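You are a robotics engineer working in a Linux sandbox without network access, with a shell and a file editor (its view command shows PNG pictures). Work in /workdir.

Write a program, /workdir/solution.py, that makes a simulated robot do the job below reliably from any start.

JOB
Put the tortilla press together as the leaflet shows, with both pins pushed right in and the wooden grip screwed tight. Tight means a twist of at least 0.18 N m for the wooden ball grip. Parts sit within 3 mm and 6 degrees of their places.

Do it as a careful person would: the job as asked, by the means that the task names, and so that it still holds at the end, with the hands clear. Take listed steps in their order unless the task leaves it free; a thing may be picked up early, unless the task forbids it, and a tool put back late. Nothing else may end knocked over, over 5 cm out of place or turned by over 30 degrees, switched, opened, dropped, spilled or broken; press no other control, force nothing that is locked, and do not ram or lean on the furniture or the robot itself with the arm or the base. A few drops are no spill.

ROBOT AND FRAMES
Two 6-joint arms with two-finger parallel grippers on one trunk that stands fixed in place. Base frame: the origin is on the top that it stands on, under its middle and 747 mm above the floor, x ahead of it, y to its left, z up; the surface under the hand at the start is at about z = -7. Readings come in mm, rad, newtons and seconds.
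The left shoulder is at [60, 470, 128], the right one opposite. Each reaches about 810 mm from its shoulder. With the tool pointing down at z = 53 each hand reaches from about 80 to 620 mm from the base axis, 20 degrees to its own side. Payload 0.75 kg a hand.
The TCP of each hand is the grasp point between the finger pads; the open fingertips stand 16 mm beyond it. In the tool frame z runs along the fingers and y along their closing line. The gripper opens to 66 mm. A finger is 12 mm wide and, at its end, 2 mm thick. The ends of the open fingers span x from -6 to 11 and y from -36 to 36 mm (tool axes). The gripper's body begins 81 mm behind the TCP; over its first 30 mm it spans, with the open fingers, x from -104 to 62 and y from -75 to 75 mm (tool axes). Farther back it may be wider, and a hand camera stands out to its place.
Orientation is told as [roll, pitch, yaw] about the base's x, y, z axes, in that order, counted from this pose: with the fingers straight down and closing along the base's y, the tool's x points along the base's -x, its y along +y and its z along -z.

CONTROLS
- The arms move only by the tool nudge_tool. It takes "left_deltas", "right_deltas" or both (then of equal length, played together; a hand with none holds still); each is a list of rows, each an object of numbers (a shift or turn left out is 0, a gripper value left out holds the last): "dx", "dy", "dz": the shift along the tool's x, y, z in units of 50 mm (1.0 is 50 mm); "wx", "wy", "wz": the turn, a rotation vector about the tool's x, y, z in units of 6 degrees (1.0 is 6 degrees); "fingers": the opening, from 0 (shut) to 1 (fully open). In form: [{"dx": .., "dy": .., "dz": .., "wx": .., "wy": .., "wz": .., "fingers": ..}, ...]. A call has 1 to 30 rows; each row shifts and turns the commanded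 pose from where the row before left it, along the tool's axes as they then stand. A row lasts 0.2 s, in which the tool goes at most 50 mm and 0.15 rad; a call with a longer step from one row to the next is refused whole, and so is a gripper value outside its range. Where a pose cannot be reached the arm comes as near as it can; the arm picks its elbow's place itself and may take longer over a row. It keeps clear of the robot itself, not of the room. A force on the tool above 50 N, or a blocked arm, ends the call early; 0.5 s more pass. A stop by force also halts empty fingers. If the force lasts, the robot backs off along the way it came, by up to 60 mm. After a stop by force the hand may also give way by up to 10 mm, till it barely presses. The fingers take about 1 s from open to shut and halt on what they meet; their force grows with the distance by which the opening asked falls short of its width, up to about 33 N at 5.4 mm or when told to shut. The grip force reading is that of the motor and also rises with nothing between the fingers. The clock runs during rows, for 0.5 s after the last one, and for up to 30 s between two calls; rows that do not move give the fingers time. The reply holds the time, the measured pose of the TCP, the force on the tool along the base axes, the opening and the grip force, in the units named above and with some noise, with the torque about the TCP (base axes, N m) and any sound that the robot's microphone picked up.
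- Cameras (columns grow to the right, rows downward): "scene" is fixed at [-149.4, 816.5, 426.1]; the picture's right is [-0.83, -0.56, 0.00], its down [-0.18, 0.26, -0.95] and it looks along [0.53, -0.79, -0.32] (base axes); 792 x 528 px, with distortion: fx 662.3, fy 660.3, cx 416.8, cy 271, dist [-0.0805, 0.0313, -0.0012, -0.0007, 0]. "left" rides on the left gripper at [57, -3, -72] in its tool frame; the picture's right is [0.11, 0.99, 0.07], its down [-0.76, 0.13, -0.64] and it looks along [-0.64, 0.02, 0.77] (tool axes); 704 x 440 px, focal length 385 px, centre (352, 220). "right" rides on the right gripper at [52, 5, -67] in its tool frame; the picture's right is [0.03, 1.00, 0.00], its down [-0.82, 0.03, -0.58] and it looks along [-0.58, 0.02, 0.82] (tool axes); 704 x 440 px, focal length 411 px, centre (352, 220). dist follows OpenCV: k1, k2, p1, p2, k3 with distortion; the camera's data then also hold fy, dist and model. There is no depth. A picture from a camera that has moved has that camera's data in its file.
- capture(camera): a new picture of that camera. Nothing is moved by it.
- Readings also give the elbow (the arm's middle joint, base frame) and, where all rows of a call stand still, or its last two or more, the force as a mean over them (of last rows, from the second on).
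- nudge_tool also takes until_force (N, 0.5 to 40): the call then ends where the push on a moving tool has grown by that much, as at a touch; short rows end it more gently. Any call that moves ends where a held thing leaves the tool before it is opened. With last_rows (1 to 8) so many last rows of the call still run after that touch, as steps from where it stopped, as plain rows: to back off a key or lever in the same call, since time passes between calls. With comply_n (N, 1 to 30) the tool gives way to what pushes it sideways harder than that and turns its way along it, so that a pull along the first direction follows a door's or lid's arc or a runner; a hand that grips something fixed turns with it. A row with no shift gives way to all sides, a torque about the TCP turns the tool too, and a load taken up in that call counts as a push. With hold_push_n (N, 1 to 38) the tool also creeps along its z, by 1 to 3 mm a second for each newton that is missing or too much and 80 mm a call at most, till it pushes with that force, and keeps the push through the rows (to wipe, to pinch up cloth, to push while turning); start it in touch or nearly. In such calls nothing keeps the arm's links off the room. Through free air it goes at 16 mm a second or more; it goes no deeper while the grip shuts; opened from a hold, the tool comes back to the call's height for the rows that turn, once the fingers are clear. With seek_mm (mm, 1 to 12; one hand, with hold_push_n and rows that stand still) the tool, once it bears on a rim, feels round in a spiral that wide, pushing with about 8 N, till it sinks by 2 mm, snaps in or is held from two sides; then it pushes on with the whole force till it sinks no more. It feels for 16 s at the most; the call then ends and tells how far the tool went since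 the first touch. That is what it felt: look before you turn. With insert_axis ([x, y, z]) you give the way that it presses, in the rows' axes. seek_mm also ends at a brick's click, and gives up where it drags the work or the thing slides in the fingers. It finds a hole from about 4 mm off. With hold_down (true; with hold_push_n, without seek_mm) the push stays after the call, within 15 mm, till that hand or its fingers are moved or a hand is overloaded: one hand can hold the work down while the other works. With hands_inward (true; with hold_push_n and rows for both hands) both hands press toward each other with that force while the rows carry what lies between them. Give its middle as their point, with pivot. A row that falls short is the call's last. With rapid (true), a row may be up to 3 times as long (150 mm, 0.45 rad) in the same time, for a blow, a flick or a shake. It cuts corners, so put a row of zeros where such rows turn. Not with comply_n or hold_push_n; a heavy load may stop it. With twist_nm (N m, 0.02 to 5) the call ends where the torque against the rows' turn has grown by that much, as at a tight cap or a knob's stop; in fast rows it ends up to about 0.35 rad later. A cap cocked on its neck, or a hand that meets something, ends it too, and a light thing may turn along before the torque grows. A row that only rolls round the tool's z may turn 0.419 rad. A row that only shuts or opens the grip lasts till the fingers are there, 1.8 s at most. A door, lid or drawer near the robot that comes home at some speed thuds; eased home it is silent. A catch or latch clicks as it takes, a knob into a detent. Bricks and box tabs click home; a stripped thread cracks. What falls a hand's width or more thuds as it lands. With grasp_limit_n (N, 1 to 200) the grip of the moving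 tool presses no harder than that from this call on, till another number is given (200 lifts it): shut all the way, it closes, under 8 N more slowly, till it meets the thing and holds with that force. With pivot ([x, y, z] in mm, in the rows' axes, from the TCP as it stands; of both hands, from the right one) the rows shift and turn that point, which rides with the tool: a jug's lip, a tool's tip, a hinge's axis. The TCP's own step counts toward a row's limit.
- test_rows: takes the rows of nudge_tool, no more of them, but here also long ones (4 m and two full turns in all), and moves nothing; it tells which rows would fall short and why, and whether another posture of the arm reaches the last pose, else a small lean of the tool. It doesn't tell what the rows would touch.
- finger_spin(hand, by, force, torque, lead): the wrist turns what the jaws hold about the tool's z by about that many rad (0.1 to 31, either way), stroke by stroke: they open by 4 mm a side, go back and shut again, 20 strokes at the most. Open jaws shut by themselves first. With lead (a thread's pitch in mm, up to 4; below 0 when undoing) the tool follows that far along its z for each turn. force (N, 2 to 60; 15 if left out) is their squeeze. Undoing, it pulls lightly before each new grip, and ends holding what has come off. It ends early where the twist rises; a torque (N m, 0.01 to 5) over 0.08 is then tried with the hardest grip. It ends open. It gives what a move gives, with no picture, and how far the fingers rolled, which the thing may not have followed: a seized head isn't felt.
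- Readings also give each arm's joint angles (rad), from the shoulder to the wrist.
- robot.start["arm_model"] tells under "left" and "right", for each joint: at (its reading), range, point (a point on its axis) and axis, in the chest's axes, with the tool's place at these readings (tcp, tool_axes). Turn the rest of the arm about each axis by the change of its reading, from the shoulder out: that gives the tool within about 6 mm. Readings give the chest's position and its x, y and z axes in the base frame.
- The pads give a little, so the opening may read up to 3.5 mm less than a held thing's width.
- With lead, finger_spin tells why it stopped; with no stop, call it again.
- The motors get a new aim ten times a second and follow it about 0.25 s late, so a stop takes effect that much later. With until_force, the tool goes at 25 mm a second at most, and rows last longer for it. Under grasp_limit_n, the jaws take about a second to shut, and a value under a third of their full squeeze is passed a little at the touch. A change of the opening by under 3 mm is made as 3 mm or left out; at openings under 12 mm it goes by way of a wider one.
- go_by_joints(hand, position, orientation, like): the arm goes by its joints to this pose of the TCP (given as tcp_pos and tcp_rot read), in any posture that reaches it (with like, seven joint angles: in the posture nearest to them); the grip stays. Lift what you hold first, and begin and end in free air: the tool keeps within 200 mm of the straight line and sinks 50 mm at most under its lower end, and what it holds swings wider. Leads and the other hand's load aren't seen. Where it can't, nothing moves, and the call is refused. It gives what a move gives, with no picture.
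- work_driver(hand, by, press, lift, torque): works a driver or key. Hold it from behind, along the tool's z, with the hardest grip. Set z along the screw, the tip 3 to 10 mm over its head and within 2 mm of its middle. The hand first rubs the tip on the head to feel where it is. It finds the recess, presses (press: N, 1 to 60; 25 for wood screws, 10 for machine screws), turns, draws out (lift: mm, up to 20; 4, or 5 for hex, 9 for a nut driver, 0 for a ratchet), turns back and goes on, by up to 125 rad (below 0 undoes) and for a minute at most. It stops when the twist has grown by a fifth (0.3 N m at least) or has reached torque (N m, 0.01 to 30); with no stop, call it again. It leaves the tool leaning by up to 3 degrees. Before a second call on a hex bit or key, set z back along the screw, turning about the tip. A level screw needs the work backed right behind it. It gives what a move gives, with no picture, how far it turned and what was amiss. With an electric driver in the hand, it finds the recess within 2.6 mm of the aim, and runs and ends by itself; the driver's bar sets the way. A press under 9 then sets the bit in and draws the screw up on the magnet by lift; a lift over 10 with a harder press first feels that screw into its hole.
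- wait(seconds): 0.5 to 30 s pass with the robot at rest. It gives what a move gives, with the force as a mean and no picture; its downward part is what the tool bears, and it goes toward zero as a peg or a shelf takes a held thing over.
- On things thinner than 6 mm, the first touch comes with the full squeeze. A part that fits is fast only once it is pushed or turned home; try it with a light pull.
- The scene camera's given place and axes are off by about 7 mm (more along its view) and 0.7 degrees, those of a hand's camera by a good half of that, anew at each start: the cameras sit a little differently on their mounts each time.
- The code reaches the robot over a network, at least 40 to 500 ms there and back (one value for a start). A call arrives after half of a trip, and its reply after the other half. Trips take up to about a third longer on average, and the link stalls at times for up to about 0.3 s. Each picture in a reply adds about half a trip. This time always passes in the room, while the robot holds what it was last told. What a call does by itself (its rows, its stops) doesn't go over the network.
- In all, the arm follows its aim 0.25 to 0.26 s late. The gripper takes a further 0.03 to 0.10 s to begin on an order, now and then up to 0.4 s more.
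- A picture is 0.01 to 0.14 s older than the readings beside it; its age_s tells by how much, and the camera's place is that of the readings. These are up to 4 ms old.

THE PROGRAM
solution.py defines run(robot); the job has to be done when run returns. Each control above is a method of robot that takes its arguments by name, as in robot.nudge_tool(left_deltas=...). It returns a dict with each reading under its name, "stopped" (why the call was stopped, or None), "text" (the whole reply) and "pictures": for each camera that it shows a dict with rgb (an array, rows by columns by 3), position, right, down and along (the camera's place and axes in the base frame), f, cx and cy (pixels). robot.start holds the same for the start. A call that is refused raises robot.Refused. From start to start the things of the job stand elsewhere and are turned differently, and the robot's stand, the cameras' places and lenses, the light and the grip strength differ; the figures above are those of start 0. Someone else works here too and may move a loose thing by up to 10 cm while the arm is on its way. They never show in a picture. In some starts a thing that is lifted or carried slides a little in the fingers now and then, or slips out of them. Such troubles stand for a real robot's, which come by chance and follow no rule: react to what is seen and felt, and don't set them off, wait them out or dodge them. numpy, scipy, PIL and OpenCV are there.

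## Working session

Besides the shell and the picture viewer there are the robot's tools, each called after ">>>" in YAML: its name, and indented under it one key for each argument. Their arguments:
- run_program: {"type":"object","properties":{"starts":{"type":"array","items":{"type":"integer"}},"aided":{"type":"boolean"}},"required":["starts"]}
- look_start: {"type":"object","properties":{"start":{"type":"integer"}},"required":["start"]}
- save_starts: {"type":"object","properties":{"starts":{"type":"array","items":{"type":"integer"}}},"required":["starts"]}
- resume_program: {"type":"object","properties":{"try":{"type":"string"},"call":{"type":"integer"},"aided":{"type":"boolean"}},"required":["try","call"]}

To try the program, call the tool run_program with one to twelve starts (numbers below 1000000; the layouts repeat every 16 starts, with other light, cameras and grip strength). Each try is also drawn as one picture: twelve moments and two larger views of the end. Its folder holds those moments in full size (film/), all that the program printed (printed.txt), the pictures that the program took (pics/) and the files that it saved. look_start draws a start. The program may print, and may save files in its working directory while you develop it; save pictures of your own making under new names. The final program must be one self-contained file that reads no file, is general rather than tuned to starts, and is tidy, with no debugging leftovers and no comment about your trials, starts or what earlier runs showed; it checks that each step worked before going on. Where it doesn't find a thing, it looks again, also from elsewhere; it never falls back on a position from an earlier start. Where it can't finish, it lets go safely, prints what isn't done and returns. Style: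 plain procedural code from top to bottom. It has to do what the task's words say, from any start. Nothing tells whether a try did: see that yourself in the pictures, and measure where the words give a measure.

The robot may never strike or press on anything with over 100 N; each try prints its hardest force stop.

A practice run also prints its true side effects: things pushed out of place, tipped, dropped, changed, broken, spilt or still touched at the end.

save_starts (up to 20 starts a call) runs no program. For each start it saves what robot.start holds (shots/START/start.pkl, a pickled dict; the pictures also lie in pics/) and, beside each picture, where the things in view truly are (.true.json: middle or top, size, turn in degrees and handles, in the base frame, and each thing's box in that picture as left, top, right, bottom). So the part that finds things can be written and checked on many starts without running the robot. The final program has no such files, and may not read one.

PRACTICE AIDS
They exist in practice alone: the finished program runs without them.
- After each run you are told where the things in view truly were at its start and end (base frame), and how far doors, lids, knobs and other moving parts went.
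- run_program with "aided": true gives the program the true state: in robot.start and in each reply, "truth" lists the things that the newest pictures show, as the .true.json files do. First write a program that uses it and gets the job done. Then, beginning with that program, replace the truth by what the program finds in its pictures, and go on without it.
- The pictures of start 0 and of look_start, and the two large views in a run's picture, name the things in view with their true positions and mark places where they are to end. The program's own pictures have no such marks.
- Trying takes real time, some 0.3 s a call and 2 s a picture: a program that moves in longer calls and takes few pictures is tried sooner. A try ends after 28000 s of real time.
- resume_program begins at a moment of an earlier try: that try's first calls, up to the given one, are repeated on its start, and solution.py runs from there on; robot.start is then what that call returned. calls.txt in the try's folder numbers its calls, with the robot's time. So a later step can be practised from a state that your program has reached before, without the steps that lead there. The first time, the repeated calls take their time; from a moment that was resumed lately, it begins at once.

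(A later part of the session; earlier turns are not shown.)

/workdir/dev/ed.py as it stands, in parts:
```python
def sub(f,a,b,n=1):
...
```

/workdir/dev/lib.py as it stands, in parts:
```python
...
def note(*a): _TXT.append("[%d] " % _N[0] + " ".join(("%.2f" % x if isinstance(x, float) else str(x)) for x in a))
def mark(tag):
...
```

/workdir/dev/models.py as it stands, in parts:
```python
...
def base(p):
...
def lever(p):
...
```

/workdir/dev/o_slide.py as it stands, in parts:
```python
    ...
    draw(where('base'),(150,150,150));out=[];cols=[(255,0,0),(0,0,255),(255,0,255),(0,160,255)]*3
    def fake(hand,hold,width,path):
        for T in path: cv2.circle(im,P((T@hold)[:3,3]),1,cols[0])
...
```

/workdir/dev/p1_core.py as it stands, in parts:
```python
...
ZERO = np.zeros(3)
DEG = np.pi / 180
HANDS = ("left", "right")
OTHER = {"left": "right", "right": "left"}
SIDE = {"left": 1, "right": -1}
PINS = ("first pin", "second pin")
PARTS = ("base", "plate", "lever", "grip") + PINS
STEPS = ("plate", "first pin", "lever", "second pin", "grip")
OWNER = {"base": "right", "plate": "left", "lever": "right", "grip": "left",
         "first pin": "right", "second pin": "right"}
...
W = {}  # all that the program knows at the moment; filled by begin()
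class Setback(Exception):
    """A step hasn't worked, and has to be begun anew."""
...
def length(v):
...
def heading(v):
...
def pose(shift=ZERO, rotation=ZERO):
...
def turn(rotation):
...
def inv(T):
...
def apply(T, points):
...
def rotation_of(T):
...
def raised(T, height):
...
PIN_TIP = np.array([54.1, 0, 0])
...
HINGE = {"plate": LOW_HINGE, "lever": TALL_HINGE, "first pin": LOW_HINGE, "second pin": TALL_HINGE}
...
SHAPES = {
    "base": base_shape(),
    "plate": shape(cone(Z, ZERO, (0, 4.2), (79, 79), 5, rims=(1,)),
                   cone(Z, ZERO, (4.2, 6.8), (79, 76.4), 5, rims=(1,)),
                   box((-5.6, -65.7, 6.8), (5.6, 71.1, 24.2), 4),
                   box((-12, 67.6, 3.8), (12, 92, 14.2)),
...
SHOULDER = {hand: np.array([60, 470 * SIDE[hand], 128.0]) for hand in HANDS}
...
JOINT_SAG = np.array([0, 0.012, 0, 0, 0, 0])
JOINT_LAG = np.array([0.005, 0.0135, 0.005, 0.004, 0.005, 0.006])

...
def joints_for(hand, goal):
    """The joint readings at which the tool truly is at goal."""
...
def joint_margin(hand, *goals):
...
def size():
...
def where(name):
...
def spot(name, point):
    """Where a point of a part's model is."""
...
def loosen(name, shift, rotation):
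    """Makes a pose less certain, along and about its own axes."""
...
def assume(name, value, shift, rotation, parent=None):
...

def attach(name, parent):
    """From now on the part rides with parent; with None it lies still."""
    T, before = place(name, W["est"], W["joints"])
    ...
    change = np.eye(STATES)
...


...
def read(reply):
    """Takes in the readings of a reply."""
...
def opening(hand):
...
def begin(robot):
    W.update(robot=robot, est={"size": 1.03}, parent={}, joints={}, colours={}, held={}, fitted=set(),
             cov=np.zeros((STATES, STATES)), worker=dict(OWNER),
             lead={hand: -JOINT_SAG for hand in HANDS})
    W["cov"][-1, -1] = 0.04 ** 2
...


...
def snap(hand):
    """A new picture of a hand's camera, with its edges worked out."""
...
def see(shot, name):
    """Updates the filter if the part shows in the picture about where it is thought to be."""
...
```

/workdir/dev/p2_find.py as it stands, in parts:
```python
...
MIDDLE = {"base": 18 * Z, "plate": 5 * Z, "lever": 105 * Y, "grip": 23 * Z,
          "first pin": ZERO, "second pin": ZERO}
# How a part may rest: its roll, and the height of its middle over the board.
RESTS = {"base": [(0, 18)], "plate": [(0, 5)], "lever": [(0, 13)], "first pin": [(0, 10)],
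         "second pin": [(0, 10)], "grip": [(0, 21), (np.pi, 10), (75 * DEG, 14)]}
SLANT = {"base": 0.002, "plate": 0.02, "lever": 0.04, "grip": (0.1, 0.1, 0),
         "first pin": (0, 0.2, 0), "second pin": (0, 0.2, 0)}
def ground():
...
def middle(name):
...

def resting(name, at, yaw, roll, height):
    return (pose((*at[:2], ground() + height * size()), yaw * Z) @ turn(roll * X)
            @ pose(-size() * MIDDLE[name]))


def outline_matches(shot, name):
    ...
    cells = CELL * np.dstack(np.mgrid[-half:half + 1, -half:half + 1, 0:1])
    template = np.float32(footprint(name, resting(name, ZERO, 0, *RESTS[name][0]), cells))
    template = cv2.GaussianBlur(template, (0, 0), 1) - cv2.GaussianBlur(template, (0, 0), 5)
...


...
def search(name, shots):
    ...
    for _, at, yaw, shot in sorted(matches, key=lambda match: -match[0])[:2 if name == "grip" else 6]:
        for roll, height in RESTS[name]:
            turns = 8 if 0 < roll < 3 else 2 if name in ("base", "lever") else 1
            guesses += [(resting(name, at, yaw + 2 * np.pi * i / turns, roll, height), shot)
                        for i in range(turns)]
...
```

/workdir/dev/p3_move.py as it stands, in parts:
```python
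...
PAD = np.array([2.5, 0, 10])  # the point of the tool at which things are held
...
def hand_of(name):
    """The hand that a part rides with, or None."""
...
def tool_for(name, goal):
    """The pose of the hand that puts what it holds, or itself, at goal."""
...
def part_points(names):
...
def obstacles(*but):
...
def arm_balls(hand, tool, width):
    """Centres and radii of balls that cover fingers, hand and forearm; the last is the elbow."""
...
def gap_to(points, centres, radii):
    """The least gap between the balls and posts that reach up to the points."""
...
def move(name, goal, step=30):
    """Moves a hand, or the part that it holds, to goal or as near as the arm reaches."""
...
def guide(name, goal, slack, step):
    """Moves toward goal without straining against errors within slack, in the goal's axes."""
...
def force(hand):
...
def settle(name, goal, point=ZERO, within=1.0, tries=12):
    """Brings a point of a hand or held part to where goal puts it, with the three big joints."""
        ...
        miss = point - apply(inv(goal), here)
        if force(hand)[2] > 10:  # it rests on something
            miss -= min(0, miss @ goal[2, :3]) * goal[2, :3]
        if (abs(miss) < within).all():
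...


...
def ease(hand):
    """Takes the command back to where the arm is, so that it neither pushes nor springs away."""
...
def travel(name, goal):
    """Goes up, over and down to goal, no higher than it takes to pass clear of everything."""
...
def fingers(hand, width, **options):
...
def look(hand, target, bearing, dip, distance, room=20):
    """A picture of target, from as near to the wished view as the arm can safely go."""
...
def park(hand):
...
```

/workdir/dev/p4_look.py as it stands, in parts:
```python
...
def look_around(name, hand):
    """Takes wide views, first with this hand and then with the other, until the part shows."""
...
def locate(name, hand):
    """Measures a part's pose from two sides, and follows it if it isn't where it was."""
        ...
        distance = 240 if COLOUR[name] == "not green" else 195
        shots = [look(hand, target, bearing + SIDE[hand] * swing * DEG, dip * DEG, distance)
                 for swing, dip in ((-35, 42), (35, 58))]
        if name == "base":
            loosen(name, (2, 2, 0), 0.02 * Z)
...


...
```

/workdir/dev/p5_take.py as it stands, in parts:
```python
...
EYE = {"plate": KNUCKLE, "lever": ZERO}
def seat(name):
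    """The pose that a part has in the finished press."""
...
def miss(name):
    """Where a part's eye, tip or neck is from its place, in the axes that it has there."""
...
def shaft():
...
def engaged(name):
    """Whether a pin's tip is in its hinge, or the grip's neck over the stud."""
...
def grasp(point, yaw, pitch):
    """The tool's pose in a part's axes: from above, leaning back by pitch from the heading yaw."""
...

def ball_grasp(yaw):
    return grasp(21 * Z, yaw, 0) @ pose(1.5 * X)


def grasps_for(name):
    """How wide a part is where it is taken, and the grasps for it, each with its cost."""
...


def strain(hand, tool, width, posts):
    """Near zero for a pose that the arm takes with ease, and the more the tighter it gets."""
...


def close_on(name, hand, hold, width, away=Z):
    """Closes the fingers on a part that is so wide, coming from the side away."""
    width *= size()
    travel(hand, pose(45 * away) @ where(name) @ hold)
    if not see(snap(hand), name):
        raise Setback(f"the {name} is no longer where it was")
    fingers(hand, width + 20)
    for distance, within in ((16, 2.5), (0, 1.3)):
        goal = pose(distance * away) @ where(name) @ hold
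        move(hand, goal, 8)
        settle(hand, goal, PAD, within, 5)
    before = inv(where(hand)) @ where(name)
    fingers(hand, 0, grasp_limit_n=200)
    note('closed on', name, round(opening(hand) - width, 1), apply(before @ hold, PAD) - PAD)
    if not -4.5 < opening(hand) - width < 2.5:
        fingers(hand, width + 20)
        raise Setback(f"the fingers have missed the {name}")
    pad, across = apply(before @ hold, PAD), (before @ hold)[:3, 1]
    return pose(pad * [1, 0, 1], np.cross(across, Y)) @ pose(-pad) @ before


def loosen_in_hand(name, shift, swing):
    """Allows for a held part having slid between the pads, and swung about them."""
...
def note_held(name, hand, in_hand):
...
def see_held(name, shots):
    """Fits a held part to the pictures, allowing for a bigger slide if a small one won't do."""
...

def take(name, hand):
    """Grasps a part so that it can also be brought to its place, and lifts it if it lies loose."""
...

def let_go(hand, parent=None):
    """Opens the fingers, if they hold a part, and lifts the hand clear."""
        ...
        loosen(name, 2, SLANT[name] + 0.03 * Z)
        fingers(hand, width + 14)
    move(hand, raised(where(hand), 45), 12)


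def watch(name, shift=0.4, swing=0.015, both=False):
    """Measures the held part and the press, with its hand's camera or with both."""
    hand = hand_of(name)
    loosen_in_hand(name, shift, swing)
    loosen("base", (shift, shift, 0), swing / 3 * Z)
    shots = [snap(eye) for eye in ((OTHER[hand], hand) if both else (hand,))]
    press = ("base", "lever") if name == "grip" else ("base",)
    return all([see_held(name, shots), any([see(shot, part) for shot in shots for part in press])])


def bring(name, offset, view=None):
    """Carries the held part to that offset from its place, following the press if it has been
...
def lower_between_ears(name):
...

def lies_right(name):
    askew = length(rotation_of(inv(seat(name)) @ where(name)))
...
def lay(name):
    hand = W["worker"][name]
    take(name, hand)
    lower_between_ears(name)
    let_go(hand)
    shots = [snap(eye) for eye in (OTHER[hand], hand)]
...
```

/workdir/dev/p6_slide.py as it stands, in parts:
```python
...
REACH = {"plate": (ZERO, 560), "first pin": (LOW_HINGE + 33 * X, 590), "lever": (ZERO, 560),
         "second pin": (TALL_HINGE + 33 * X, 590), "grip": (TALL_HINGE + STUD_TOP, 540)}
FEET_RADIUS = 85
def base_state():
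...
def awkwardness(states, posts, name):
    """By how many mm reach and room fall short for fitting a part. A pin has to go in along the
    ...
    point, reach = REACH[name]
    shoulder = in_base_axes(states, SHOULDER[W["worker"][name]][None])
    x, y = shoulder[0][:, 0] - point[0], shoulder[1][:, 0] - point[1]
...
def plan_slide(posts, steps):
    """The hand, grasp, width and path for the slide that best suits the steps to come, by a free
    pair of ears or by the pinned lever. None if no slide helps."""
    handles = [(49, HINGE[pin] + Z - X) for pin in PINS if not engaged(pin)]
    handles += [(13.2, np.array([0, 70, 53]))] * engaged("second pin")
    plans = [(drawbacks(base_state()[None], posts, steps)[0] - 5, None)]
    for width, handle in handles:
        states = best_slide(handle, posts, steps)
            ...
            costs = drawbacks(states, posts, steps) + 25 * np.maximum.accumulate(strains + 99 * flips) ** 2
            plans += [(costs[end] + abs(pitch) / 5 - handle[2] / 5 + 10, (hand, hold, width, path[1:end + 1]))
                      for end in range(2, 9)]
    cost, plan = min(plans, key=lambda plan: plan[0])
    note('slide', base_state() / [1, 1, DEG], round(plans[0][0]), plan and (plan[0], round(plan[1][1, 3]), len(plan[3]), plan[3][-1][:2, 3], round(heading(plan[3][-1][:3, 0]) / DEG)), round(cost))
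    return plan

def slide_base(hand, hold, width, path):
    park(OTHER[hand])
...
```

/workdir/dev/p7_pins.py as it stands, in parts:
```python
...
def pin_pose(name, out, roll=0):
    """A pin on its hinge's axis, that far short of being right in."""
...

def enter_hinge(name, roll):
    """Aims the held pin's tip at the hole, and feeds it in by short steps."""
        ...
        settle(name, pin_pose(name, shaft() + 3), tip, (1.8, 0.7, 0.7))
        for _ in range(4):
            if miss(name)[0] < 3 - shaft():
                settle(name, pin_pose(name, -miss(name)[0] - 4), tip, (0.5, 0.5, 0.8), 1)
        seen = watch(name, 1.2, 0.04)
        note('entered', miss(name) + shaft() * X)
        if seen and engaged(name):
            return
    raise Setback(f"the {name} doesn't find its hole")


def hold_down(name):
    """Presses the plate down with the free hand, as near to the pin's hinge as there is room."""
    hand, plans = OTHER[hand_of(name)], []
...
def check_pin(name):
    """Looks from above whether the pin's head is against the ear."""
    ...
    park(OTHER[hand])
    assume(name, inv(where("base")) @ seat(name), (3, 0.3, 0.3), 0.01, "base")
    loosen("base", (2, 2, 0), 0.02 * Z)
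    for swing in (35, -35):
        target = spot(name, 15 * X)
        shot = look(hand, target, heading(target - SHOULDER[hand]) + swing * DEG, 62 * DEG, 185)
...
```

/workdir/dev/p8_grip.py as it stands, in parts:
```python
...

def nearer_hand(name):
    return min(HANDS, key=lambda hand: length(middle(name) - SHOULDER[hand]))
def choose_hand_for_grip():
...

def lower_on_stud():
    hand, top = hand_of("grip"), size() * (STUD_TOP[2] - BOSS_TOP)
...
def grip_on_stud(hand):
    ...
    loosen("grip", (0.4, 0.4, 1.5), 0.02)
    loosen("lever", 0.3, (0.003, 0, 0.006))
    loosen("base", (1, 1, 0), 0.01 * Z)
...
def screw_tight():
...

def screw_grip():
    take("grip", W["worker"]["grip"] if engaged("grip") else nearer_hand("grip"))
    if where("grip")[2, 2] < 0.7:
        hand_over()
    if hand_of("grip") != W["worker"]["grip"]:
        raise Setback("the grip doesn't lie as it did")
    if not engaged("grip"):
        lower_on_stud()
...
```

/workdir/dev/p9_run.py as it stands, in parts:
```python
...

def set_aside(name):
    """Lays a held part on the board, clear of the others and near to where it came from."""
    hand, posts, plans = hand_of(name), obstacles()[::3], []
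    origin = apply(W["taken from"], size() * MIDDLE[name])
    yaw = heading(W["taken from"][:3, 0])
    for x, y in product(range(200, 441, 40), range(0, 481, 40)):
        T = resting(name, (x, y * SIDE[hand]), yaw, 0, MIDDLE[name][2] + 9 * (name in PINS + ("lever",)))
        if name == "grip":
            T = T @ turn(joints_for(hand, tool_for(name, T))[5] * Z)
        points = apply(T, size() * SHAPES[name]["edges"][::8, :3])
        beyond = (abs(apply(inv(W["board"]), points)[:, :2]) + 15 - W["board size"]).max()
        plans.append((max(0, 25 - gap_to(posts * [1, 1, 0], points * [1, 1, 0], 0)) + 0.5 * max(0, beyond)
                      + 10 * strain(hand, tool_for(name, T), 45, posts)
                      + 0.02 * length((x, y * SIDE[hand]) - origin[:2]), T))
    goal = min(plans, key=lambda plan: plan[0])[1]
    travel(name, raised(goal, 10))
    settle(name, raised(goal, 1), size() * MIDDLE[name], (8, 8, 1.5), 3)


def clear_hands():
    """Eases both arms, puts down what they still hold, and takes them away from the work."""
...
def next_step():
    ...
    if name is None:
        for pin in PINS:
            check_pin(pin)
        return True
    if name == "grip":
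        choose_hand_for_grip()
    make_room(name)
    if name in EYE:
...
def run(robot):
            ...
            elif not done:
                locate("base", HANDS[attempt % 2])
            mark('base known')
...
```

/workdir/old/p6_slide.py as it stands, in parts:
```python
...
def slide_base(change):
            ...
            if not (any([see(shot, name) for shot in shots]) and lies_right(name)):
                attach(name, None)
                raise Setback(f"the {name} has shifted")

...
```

```bash
cd /workdir/dev && cp p[0-9]_*.py ../old/
python3 - <<'E'
from ed import sub
sub('p1_core.py','JOINT_LAG = np.array([0.005, 0.0135, 0.005, 0.004, 0.005, 0.006])','JOINT_LAG = np.array([0.005, 0.0125, 0.0075, 0.004, 0.005, 0.006])')
# rests
sub('p2_find.py','''# How a part may rest: its roll, and the height of its middle over the board.
RESTS = {"base": [(0, 18)], "plate": [(0, 5)], "lever": [(0, 13)], "first pin": [(0, 10)],
         "second pin": [(0, 10)], "grip": [(0, 21), (np.pi, 10), (75 * DEG, 14)]}
SLANT = {"base": 0.002, "plate": 0.02, "lever": 0.04,''','''# How a part may rest: its tilt about its y in degrees, the height of its middle over the board,
# and how many of its headings look alike from afar.
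RESTS = {"base": [(0, 18, 2)], "plate": [(0, 5, 1)], "lever": [(0, 12, 2), (90, 8, 2), (-90, 8, 2)],
         "first pin": [(0, 10, 1)], "second pin": [(0, 10, 1)],
         "grip": [(0, 21, 1), (180, 10, 1), (75, 14, 8)]}
SLANT = {"base": 0.002, "plate": 0.02, "lever": 0.04,''')
sub('p2_find.py','''def resting(name, at, yaw, roll, height):
    return (pose((*at[:2], ground() + height * size()), yaw * Z) @ turn(roll * X)''','''def resting(name, at, yaw, tilt, height):
    return (pose((*at[:2], ground() + height * size()), yaw * Z) @ turn(tilt * DEG * Y)''')
sub('p2_find.py','resting(name, ZERO, 0, *RESTS[name][0]), cells))','resting(name, ZERO, 0, 0, 0), cells))')
sub('p2_find.py','''        for roll, height in RESTS[name]:
            turns = 8 if 0 < roll < 3 else 2 if name in ("base", "lever") else 1
            guesses += [(resting(name, at, yaw + 2 * np.pi * i / turns, roll, height), shot)''','''        for tilt, height, turns in RESTS[name]:
            guesses += [(resting(name, at, yaw + 2 * np.pi * i / turns, tilt, height), shot)''')
# settle guard
sub('p3_move.py','''    hand = hand_of(name)
    for _ in range(tries):''','''    hand, landed = hand_of(name), False
    for _ in range(tries):''')
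sub('p3_move.py','''        if force(hand)[2] > 10:  # it rests on something
''','''        landed = landed or force(hand)[2] > 10
        if landed:
''')
# locate
sub('p4_look.py','''        shots = [look(hand, target, bearing + SIDE[hand] * swing * DEG, dip * DEG, distance)
                 for swing, dip in ((-35, 42), (35, 58))]
''','''        ends = 55 * where(name)[:3, 1] * (name == "lever")
        shots = [look(hand, target + side * ends, bearing + side * SIDE[hand] * 35 * DEG, dip * DEG, distance)
                 for side, dip in ((-1, 42), (1, 58))]
''')
s=open('p5_take.py').read()
a=s.index('def grasps_for'); b=s.index('def strain')
s=s[:a]+'''def grasps_for(name, up):
    """How wide a part is where it is taken from its side up, and the grasps, each with its cost."""
    if name in PINS:
        return 17.8, [(abs(pitch - 24) / 15, grasp(-X, 0, pitch)) for pitch in (8, 16, 24, 30)]
    if name == "lever" and up[2] < 0.7:
        lying = pose(-2.15 * Z, np.sign(up[0]) * np.pi / 2 * Y)
        return 12.9, [(abs(pitch) / 30, lying @ grasp((0, 135, 1.5), yaw, pitch))
                      for yaw in (90, -90) for pitch in (0, 15, -15)]
    if name in EYE:
        width, point, toward_eye = ((11.2, (0, 6, 16.8), 90) if name == "plate"
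                                    else (13.2, (0, 108, -0.5), -90))
        return width, [(abs(pitch) / 30 + (yaw != toward_eye), grasp(point, yaw, pitch))
                       for yaw in (90, -90) for pitch in (0, 15, 30, -15, -30)]
    if up[2] > 0.7:
        return 31.4, [(0, grasp(21 * Z, yaw, 0) @ pose(1.5 * X)) for yaw in range(0, 360, 20)]
    if up[2] < -0.7:
        return 20.4, [(0, turn(np.pi * X) @ grasp(-5 * Z, yaw, 0)) for yaw in range(0, 360, 20)]
    lying = turn(heading(up) * Z) @ pose(3 * Z, np.pi / 2 * Y)
    return 20.4, [(0, lying @ grasp(ZERO, yaw, 0)) for yaw in (0, 180)]


'''+s[b:]
a=s.index('def ball_grasp'); b=s.index('def grasps_for'); s=s[:a]+s[b:]
a=s.index('def close_on'); b=s.index('    before = inv(where(hand)) @ where(name)')
s=s[:a]+'''def close_on(name, hand, hold, width, away=Z):
    """Closes the fingers on a part that is so wide, coming from the side away. If a finger lands
    on something next to the part, they come again closer to it; a pin rolls aside for them."""
    width *= size()
    for gaps in ((7, 7), (2.5, 2.5), (-2.5, 9), (9, -2.5))[:4 if name in PINS else 2]:
        travel(hand, pose(45 * away) @ where(name) @ hold)
        loosen(name, 1, 0.01 * Z)
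        if not see(snap(hand), name):
            raise Setback(f"the {name} is no longer where it was")
        fingers(hand, width + sum(gaps))
        goal = where(name) @ hold @ pose((gaps[0] - gaps[1]) / 2 * Y)
        move(hand, pose(18 * away) @ goal, 8)
        for distance in (15, 10, 5, 0):
            settle(hand, pose(distance * away) @ goal, PAD, 2.5 if distance and min(gaps) > 3 else 1.3, 4)
        if (apply(where(hand), PAD) - apply(goal, PAD)) @ away < 4:
            break
        note('blocked', gaps, apply(where(hand), PAD) - apply(goal, PAD), force(hand))
        ease(hand)
'''+s[b:]
s=s.replace('        fingers(hand, width + 20)\n','        fingers(hand, width + 14)\n')
a=s.index('def take('); b=s.index('def let_go')
s=s[:a]+'''def upright(name):
    return name in PINS or where(name)[2, 2] > 0.7


def taker(name):
    """The hand that picks a part up: its usual one, unless the other is much nearer."""
    return min(HANDS, key=lambda hand: length(middle(name) - SHOULDER[hand])
               - (hand == OWNER[name]) * (250 if name in PINS else 40))


def worker(name):
    """The hand that fits a part. One that isn't upright is turned by passing it to the other hand."""
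    if name not in W["est"]:
        return OWNER[name]
    hand = hand_of(name) or taker(name)
    return hand if upright(name) else OTHER[hand]


def hand_over(name):
    giver, plans = hand_of(name), []
    hand, (width, grasps) = OTHER[giver], grasps_for(name, Z)
    if name != "grip":
        grasps = [(cost + strain(hand, seat(name) @ hold, 30, obstacles(*PARTS)), hold)
                  for cost, hold in grasps]
    for tilt, spin, (cost, hold) in product((45, 90), range(0, 360, 15), grasps):
        T = (pose((290, 0, 250), SIDE[giver] * tilt * DEG * X) @ turn(spin * DEG * Z)
             @ pose(-size() * MIDDLE[name]))
        tools = {giver: tool_for(name, T), hand: T @ hold}
        (a, a_radii), (b, b_radii) = (arm_balls(arm, tool, 40) for arm, tool in tools.items())
        gap = (np.linalg.norm(a[:, None] - b, axis=2) - a_radii[:, None] - b_radii).min()
        plans.append((min(gap, 12) / 8 - cost / 2 + sum(
            8 * min(joint_margin(arm, tool), 0.3) - 0.05 * abs(joints_for(arm, tool)[5])
            for arm, tool in tools.items()), T, hold))
    _, goal, hold = max(plans, key=lambda plan: plan[0])
    move(giver, raised(where(giver), 110), 20)
    travel(name, goal)
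    fingers(hand, 66)
    travel(hand, where(name) @ pose(80 * Z) @ hold)
    loosen_in_hand(name, 1, 0.05)
    see_held(name, [snap(eye) for eye in (giver, hand)])
    in_hand = close_on(name, hand, hold, width, where(name)[:3, 2])
    del W["held"][giver]
    note_held(name, hand, in_hand)
    fingers(giver, opening(giver) + 26)
    move(giver, where(giver) @ pose(-70 * Z), 12)
    park(giver)
    see_held(name, [snap(hand)])
    mark('handed over')


def take(name):
    """Grasps a part so that it can be brought to its place, and lifts it if it lies loose."""
    hand = taker(name)
    locate(name, hand)
    (width, grasps), posts = grasps_for(name, where(name)[2, :3]), obstacles(name)
    ends = [(where(name), posts)] + [(seat(name), posts[:0])] * (name != "grip" and bool(upright(name)))
    hold = min(grasps, key=lambda g: g[0] + sum(strain(hand, T @ g[1], width + 14, near)
                                                for T, near in ends))[1]
    W["taken from"] = where(name)
    note_held(name, hand, close_on(name, hand, hold, width))
    if not engaged(name):
        move(hand, raised(where(hand), 30), 10)
    see_held(name, [snap(hand)])
    mark(name + ' held')
    if not upright(name):
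        hand_over(name)
    return hand_of(name)


'''+s[b:]
s=s.replace('''    loosen("base", (shift, shift, 0), swing / 3 * Z)
    shots = [snap(eye) for eye in ((OTHER[hand], hand) if both else (hand,))]
    press = ("base", "lever") if name == "grip" else ("base",)
    return all([see_held(name, shots), any([see(shot, part) for shot in shots for part in press])])
''','''    shots = [snap(eye) for eye in ((OTHER[hand], hand) if both else (hand,))]
    held, pressed = see_held(name, shots), see_again("base", shots, (shift, shift, 0), swing / 3)
    return held and (see_again("lever", shots, 0.2, swing / 2) if name == "grip" else pressed)
''').replace('held, pressed = ','held, base = ').replace('else pressed)','else base)')
a=s.index('def lies_right')
s=s[:a]+'''def lies_right(name, shots):
    """Measures the plate or the lever on the base, where it can swing a little to either side."""
    seen = see_again(name, shots, (1 + 2 * (name == "plate"), 1, 0.3), 0.03 + 0.03 * (name == "lever"))
    askew = length(rotation_of(inv(seat(name)) @ where(name)))
    note('lies', name, seen, miss(name), rotation_of(inv(seat(name)) @ where(name)) / DEG)
    return seen and (abs(miss(name)) < (2.5, 2, 2.5)).all() and askew < 5 * DEG


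def inspect_press(hand):
    """Measures the base, and checks that what lies on it without a pin hasn't shifted."""
    shots = locate("base", hand)
    for name, pin in zip(EYE, PINS):
        if name in W["fitted"] and not lies_right(name, shots) and not engaged(pin):
            W["fitted"].remove(name)
            raise Setback(f"the {name} has shifted")


def lay(name):
    hand = take(name)
    lower_between_ears(name)
    let_go(hand)
    shots = [snap(eye) for eye in (OTHER[hand], hand)]
    see_again("base", shots, 0.3, 0.003)
    if not lies_right(name, shots):
        raise Setback(f"the {name} doesn't lie in its place")
    attach(name, "base")
'''
s=s.replace('def let_go(hand, parent=None):','def let_go(hand):').replace('        attach(name, parent)\n','        attach(name, None)\n')
s=s.replace('''def watch(''','''def see_again(name, shots, shift, swing):
    """Fits a part of the press anew, which may have shifted and swung round by about that much."""
    loosen(name, shift, swing * Z)
    return any([see(shot, name) for shot in shots])


def watch(''')
open('p5_take.py','w').write(s)

sub('p1_core.py',', worker=dict(OWNER),\n             lead',',\n             lead')
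sub('p6_slide.py','SHOULDER[W["worker"][name]]','SHOULDER[worker(name)]')
sub('p6_slide.py','STUD_TOP, 540)','STUD_TOP, 547)')
s=open('p6_slide.py').read()
a=s.index('def slide_base')
s=s[:a]+'''def slide_base(name, hand, hold, width, path):
    """Slides the press along the path, by a grasp on the base or on the lever. The lever has to
    take up the play of its hinge first."""
    hinge = inv(where("base")) @ seat(name) if name == "lever" else np.eye(4)
    hold = inv(hinge) @ hold
    aside = apply(inv(where("base")) @ path[-1] @ hinge, hold[:3, 3])[0]
    grasped = hinge @ turn(-np.clip(aside / 60, -0.08, 0.08) * (name == "lever") * Z) @ hold
    park(OTHER[hand])
    close_on(name, hand, hold, width)
    for T in path + path[-1:]:
        guide(hand, T @ grasped, 3 * Z, 8)
        if abs(opening(hand) - size() * width) > 5:
            break
    ease(hand)
    T = where(hand) @ inv(grasped)
    assume("base", pose((*T[:2, 3], ground()), heading(T[:3, 0]) * Z), (8, 8, 1), SLANT["base"] + 0.08 * Z)
    fingers(hand, size() * width + 20)
    let_go(hand)
    locate("base", hand)
    inspect_press(OTHER[hand])
    note('slid', base_state() / [1, 1, DEG])


def make_room(name):
    """Slides the press over the board until the hands have reach and room to fit this part. Before
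    the lever covers the last free ears, the steps after it count too."""
    steps = STEPS[STEPS.index(name):]
    loose = [part for part in steps if not engaged(part)]
    for count in range(5):
        if all(awkwardness(base_state()[None], part_points(loose), step)[0] < 12
               for step in steps[:3 if name == "lever" else 1]):
            return
        for part in EYE:
            if part in loose and not count:
                locate(part, taker(part))
        plan = plan_slide(part_points(loose)[::2], steps[:1] if name == "plate" else steps)
        if not plan:
            return
        slide_base(*plan)


def straighten(name):
    """Swings the pinned plate or lever into line with the base. False if it is in line already."""
    point = np.array((0, -25, 24) if name == "plate" else (0, 160, 0))
    note('in line', name, apply(inv(seat(name)), spot(name, point))[0])
    if abs(apply(inv(seat(name)), spot(name, point))[0]) < 1.7:
        return False
    hand, hold = min(product(HANDS, [grasp(point, yaw, 0) for yaw in (90, -90)]),
                     key=lambda g: strain(g[0], where(name) @ g[1], 30, obstacles(*PARTS)))
    park(OTHER[hand])
    before = inv(close_on(name, hand, hold, 12.8, gap=16))
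    settle(hand, seat(name) @ before, PAD, (4, 0.5, 4), 8)
    ease(hand)
    fingers(hand, 36)
    let_go(hand)
    assume(name, inv(where("base")) @ seat(name), 1, 0.015, "base")
    return True
'''
s=s.replace('''    handles = [(49, HINGE[pin] + Z - X) for pin in PINS if not engaged(pin)]
    handles += [(13.2, np.array([0, 70, 53]))] * engaged("second pin")''','''    handles = [("base", 49, HINGE[pin] + Z - X) for pin in PINS if not engaged(pin)]
    handles += [("lever", 13.2, np.array([0, 65, 53]))] * engaged("second pin")''')
s=s.replace('for width, handle in handles:','for name, width, handle in handles:')
s=s.replace('''            plans += [(costs[end] + abs(pitch) / 5 - handle[2] / 5 + 10, (hand, hold, width, path[1:end + 1]))
                      for end in range(2, 9)]''','''            plans += [(costs[end] + abs(pitch) / 5 + (54 - handle[2]) / 5,
                       (name, hand, hold, width, path[1:end + 1])) for end in range(2, 9)]''')
s=s.replace("plan and (plan[0], round(plan[1][1, 3]), len(plan[3]), plan[3][-1][:2, 3], round(heading(plan[3][-1][:3, 0]) / DEG))","plan and (plan[1], round(plan[2][1, 3]), len(plan[4]), plan[4][-1][:2, 3], round(heading(plan[4][-1][:3, 0]) / DEG))")
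s=s.replace('"""The hand, grasp, width and path for the slide that best suits the steps to come, by a free\n    pair','"""The part, hand, grasp, width and path for the slide that best suits the steps to come, by a\n    free pair')
open('p6_slide.py','w').write(s)
sub('p5_take.py','def close_on(name, hand, hold, width, away=Z):','def close_on(name, hand, hold, width, away=Z, gap=7):')
sub('p5_take.py','((7, 7), (2.5','((gap, gap), (2.5')
sub('p5_take.py','''    """The hand that picks a part up: its usual one, unless the other is much nearer."""
''','''    """The hand that picks a part up: its usual one, unless the other is much nearer."""
    if name not in W["est"]:
        return OWNER[name]
''')
sub('p5_take.py','''    if name not in W["est"]:
        return OWNER[name]
    hand = hand_of(name) or taker(name)''','''    hand = hand_of(name) or taker(name)''')
sub('p5_take.py','    return name in PINS or where(name)[2, 2] > 0.7','    return name in PINS or name not in W["est"] or bool(where(name)[2, 2] > 0.7)')
sub('p5_take.py','bool(upright(name))','upright(name)')

s=open('p7_pins.py').read()
a=s.index('def enter_hinge'); b=s.index('def hold_down')
s=s[:a]+'''def feed(name, depth, aim):
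    """Feeds the held pin's tip along a line to that depth. It never draws back to correct the
    aim, since the joints lose their way when they turn back."""
    for _ in range(10):
        x, y, z = miss(name) + shaft() * X - aim
        if x > depth or force(hand_of(name)) @ seat(name)[:3, 0] < -15:
            return
        step = 2.5 if not -5 < x < 0 or max(abs(y), abs(z)) < 0.8 else max(0, -z)
        settle(name, pin_pose(name, shaft() - x - step) @ pose(aim), size() * PIN_TIP, (0.5, 0.7, 0.7), 1)


def enter_hinge(name, roll):
    """Aims the held pin's tip at the hole, and a little around it if it meets the rim."""
    bring(name, pose((-shaft() - 20, 0, 3), roll * DEG * X))
    for y, z in ((0, 0.4), (0, 1.3), (0, -0.6), (-0.8, 0.4), (0.8, 0.4), (0, 2.2), (0, 0.4), (0, -1.5)):
        move(name, pin_pose(name, shaft() + 15, roll), 5)
        feed(name, -7.5, (0, y, z))
        watch(name)
        feed(name, 3.5, (0, y, z))
        seen = watch(name, 1.2, 0.04)
        note('entered', miss(name) + shaft() * X)
        if seen and engaged(name):
            return
    raise Setback(f"the {name} doesn't find its hole")


'''+s[b:]
s=s.replace('''    hand = W["worker"][name]
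    park(OTHER[hand])
    assume(name, inv(where("base")) @ seat(name), (3, 0.3, 0.3), 0.01, "base")
''','''    assume(name, inv(where("base")) @ seat(name), (3, 0.3, 0.3), 0.01, "base")
    hand = taker(name)
    park(OTHER[hand])
''').replace('''    hand = W["worker"][name]
    take(name, hand)
''','''    hand = take(name)
''')
open('p7_pins.py','w').write(s)

s=open('p8_grip.py').read()
a=s.index('def nearer_hand'); b=s.index('def lower_on_stud'); s=s[:a]+s[b:]
a=s.index('def screw_grip')
s=s[:a]+'''def screw_grip():
    take("grip")
    if not engaged("grip"):
        lower_on_stud()
    mark('on stud')
    screw_tight()
'''
s=s.replace('loosen("lever", 0.3, (0.003, 0, 0.006))','loosen("lever", 0.3, (0.003, 0, 0.015))')
open('p8_grip.py','w').write(s)
sub('p9_run.py','''        for pin in PINS:
            check_pin(pin)
        return True
    if name == "grip":
        choose_hand_for_grip()
''','''        for _ in range(4):
            inspect_press("right")
            if not any(straighten(part) for part in EYE):
                break
        for pin in PINS:
            check_pin(pin)
        return True
    if name not in W["est"]:
        look_around(name, OWNER[name])
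    if name == "grip":
        inspect_press(worker(name))
''')
sub('p9_run.py','locate("base", HANDS[attempt % 2])','inspect_press(HANDS[attempt % 2])')
s=open('p9_run.py').read()
a=s.index('def set_aside'); b=s.index('def clear_hands')
s=s[:a]+'''def set_aside(name):
    """Lays a held part back where it came from, or else on a free spot of the board nearby."""
    hand, posts, origin, plans = hand_of(name), obstacles()[::3], W["taken from"], []
    edges, places = size() * SHAPES[name]["edges"][::8, :3], [origin]
    for x, y, yaw, rest in product(range(200, 441, 40), range(0, 481, 40), range(4), RESTS[name]):
        T = resting(name, (x, y * SIDE[hand]), yaw * np.pi / 2, *rest[:2])
        places.append(raised(T, ground() - apply(T, edges)[:, 2].min()))
    for T in places:
        points, tool = apply(T, edges), tool_for(name, T)
        beyond = (abs(apply(inv(W["board"]), points)[:, :2]) + 15 - W["board size"]).max()
        plans.append((max(0, 25 - gap_to(posts * [1, 1, 0], points * [1, 1, 0], 0)) + 0.5 * max(0, beyond)
                      + 10 * strain(hand, tool, 45, posts) + 300 * max(0, 0.8 + tool[2, 2])
                      + 0.02 * length(T[:2, 3] - origin[:2, 3]), T))
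    goal = min(plans, key=lambda plan: plan[0])[1]
    travel(name, raised(goal, 16))
    for height in (11, 6, 1):
        settle(name, raised(goal, height), size() * MIDDLE[name], 2, 2)


'''+s[b:]
open('p9_run.py','w').write(s)
E
grep -n 'W\["worker"\]\|nearer_hand\|ball_grasp' p[0-9]*.py; python3 build.py; sed -i "/W\['worker'\]/d; s/def fake(hand/def fake(nm,hand/" o_slide.py; python3 o_slide.py | sed 's/ sk[0-9]*//g; s/ st0.0//g'
```

```text
0 [298 -46 -80] |pla 8| l y-95 ->[ 251   31 -115] |sec 6| l y68 ->[ 251   41 -110] 1s
1 [342  61 -89] l y-96 ->[ 312   91 -114] l y-96 ->[312  31 -79] |lev 1| l y-96 ->[ 312   91 -114] 1s
2 [ 255   41 -100] l y-97 ->[ 237   58 -109] 0s
3 [ 298   19 -122] |fir 9| l y-101 ->[ 238   49 -112] |sec 5| 0s
4 [314  49 -98] l y-103 ->[ 284   69 -113] l y-103 ->[284  39 -93] |gri 5| 1s
5 [249 -53 -72] r y-93 ->[ 229   17 -112] |sec 4| |gri 11| 0s
6 [321 101 -77] l y104 ->[ 291   71 -112] l y-99 ->[291  41 -92] |lev 1| |sec 2| |gri 3| 1s
7 [314 -23 -80] l y-104 ->[ 284   17 -115] |sec 1| 0s
8 [ 327   37 -104] l y-93 ->[ 287   57 -114] l y-93 ->[287  37 -94] |gri 3| 1s
9 [274 -59 -93] |pla 11| l y-95 ->[ 224    1 -113] |sec 7| l y68 ->[ 224   19 -104] 1s
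10 [338  78 -89] l y101 ->[ 298   38 -114] l y-100 ->[298  18 -94] l y71 ->[307  44 -81] 1s
11 [288 -23  66] l y-98 ->[ 228   77 -119] st1.9 l y-101 ->[ 248   57 -109] 1s
12 [275  -2   5] l y-100 ->[ 235   78 -110] l y-99 ->[ 245   58 -100] 1s
13 [325  74 -82] l y100 ->[ 295   54 -112] |fir 1| l y-95 ->[295  36 -94] |gri 10| 1s
14 [ 316   -7 -104] l y-100 ->[ 236   33 -109] |fir 2| 0s
15 [248 -79 -61] r y-92 ->[238 -59 -76] l y-88 ->[ 208   11 -111] |sec 7| |gri 5| 1s
```

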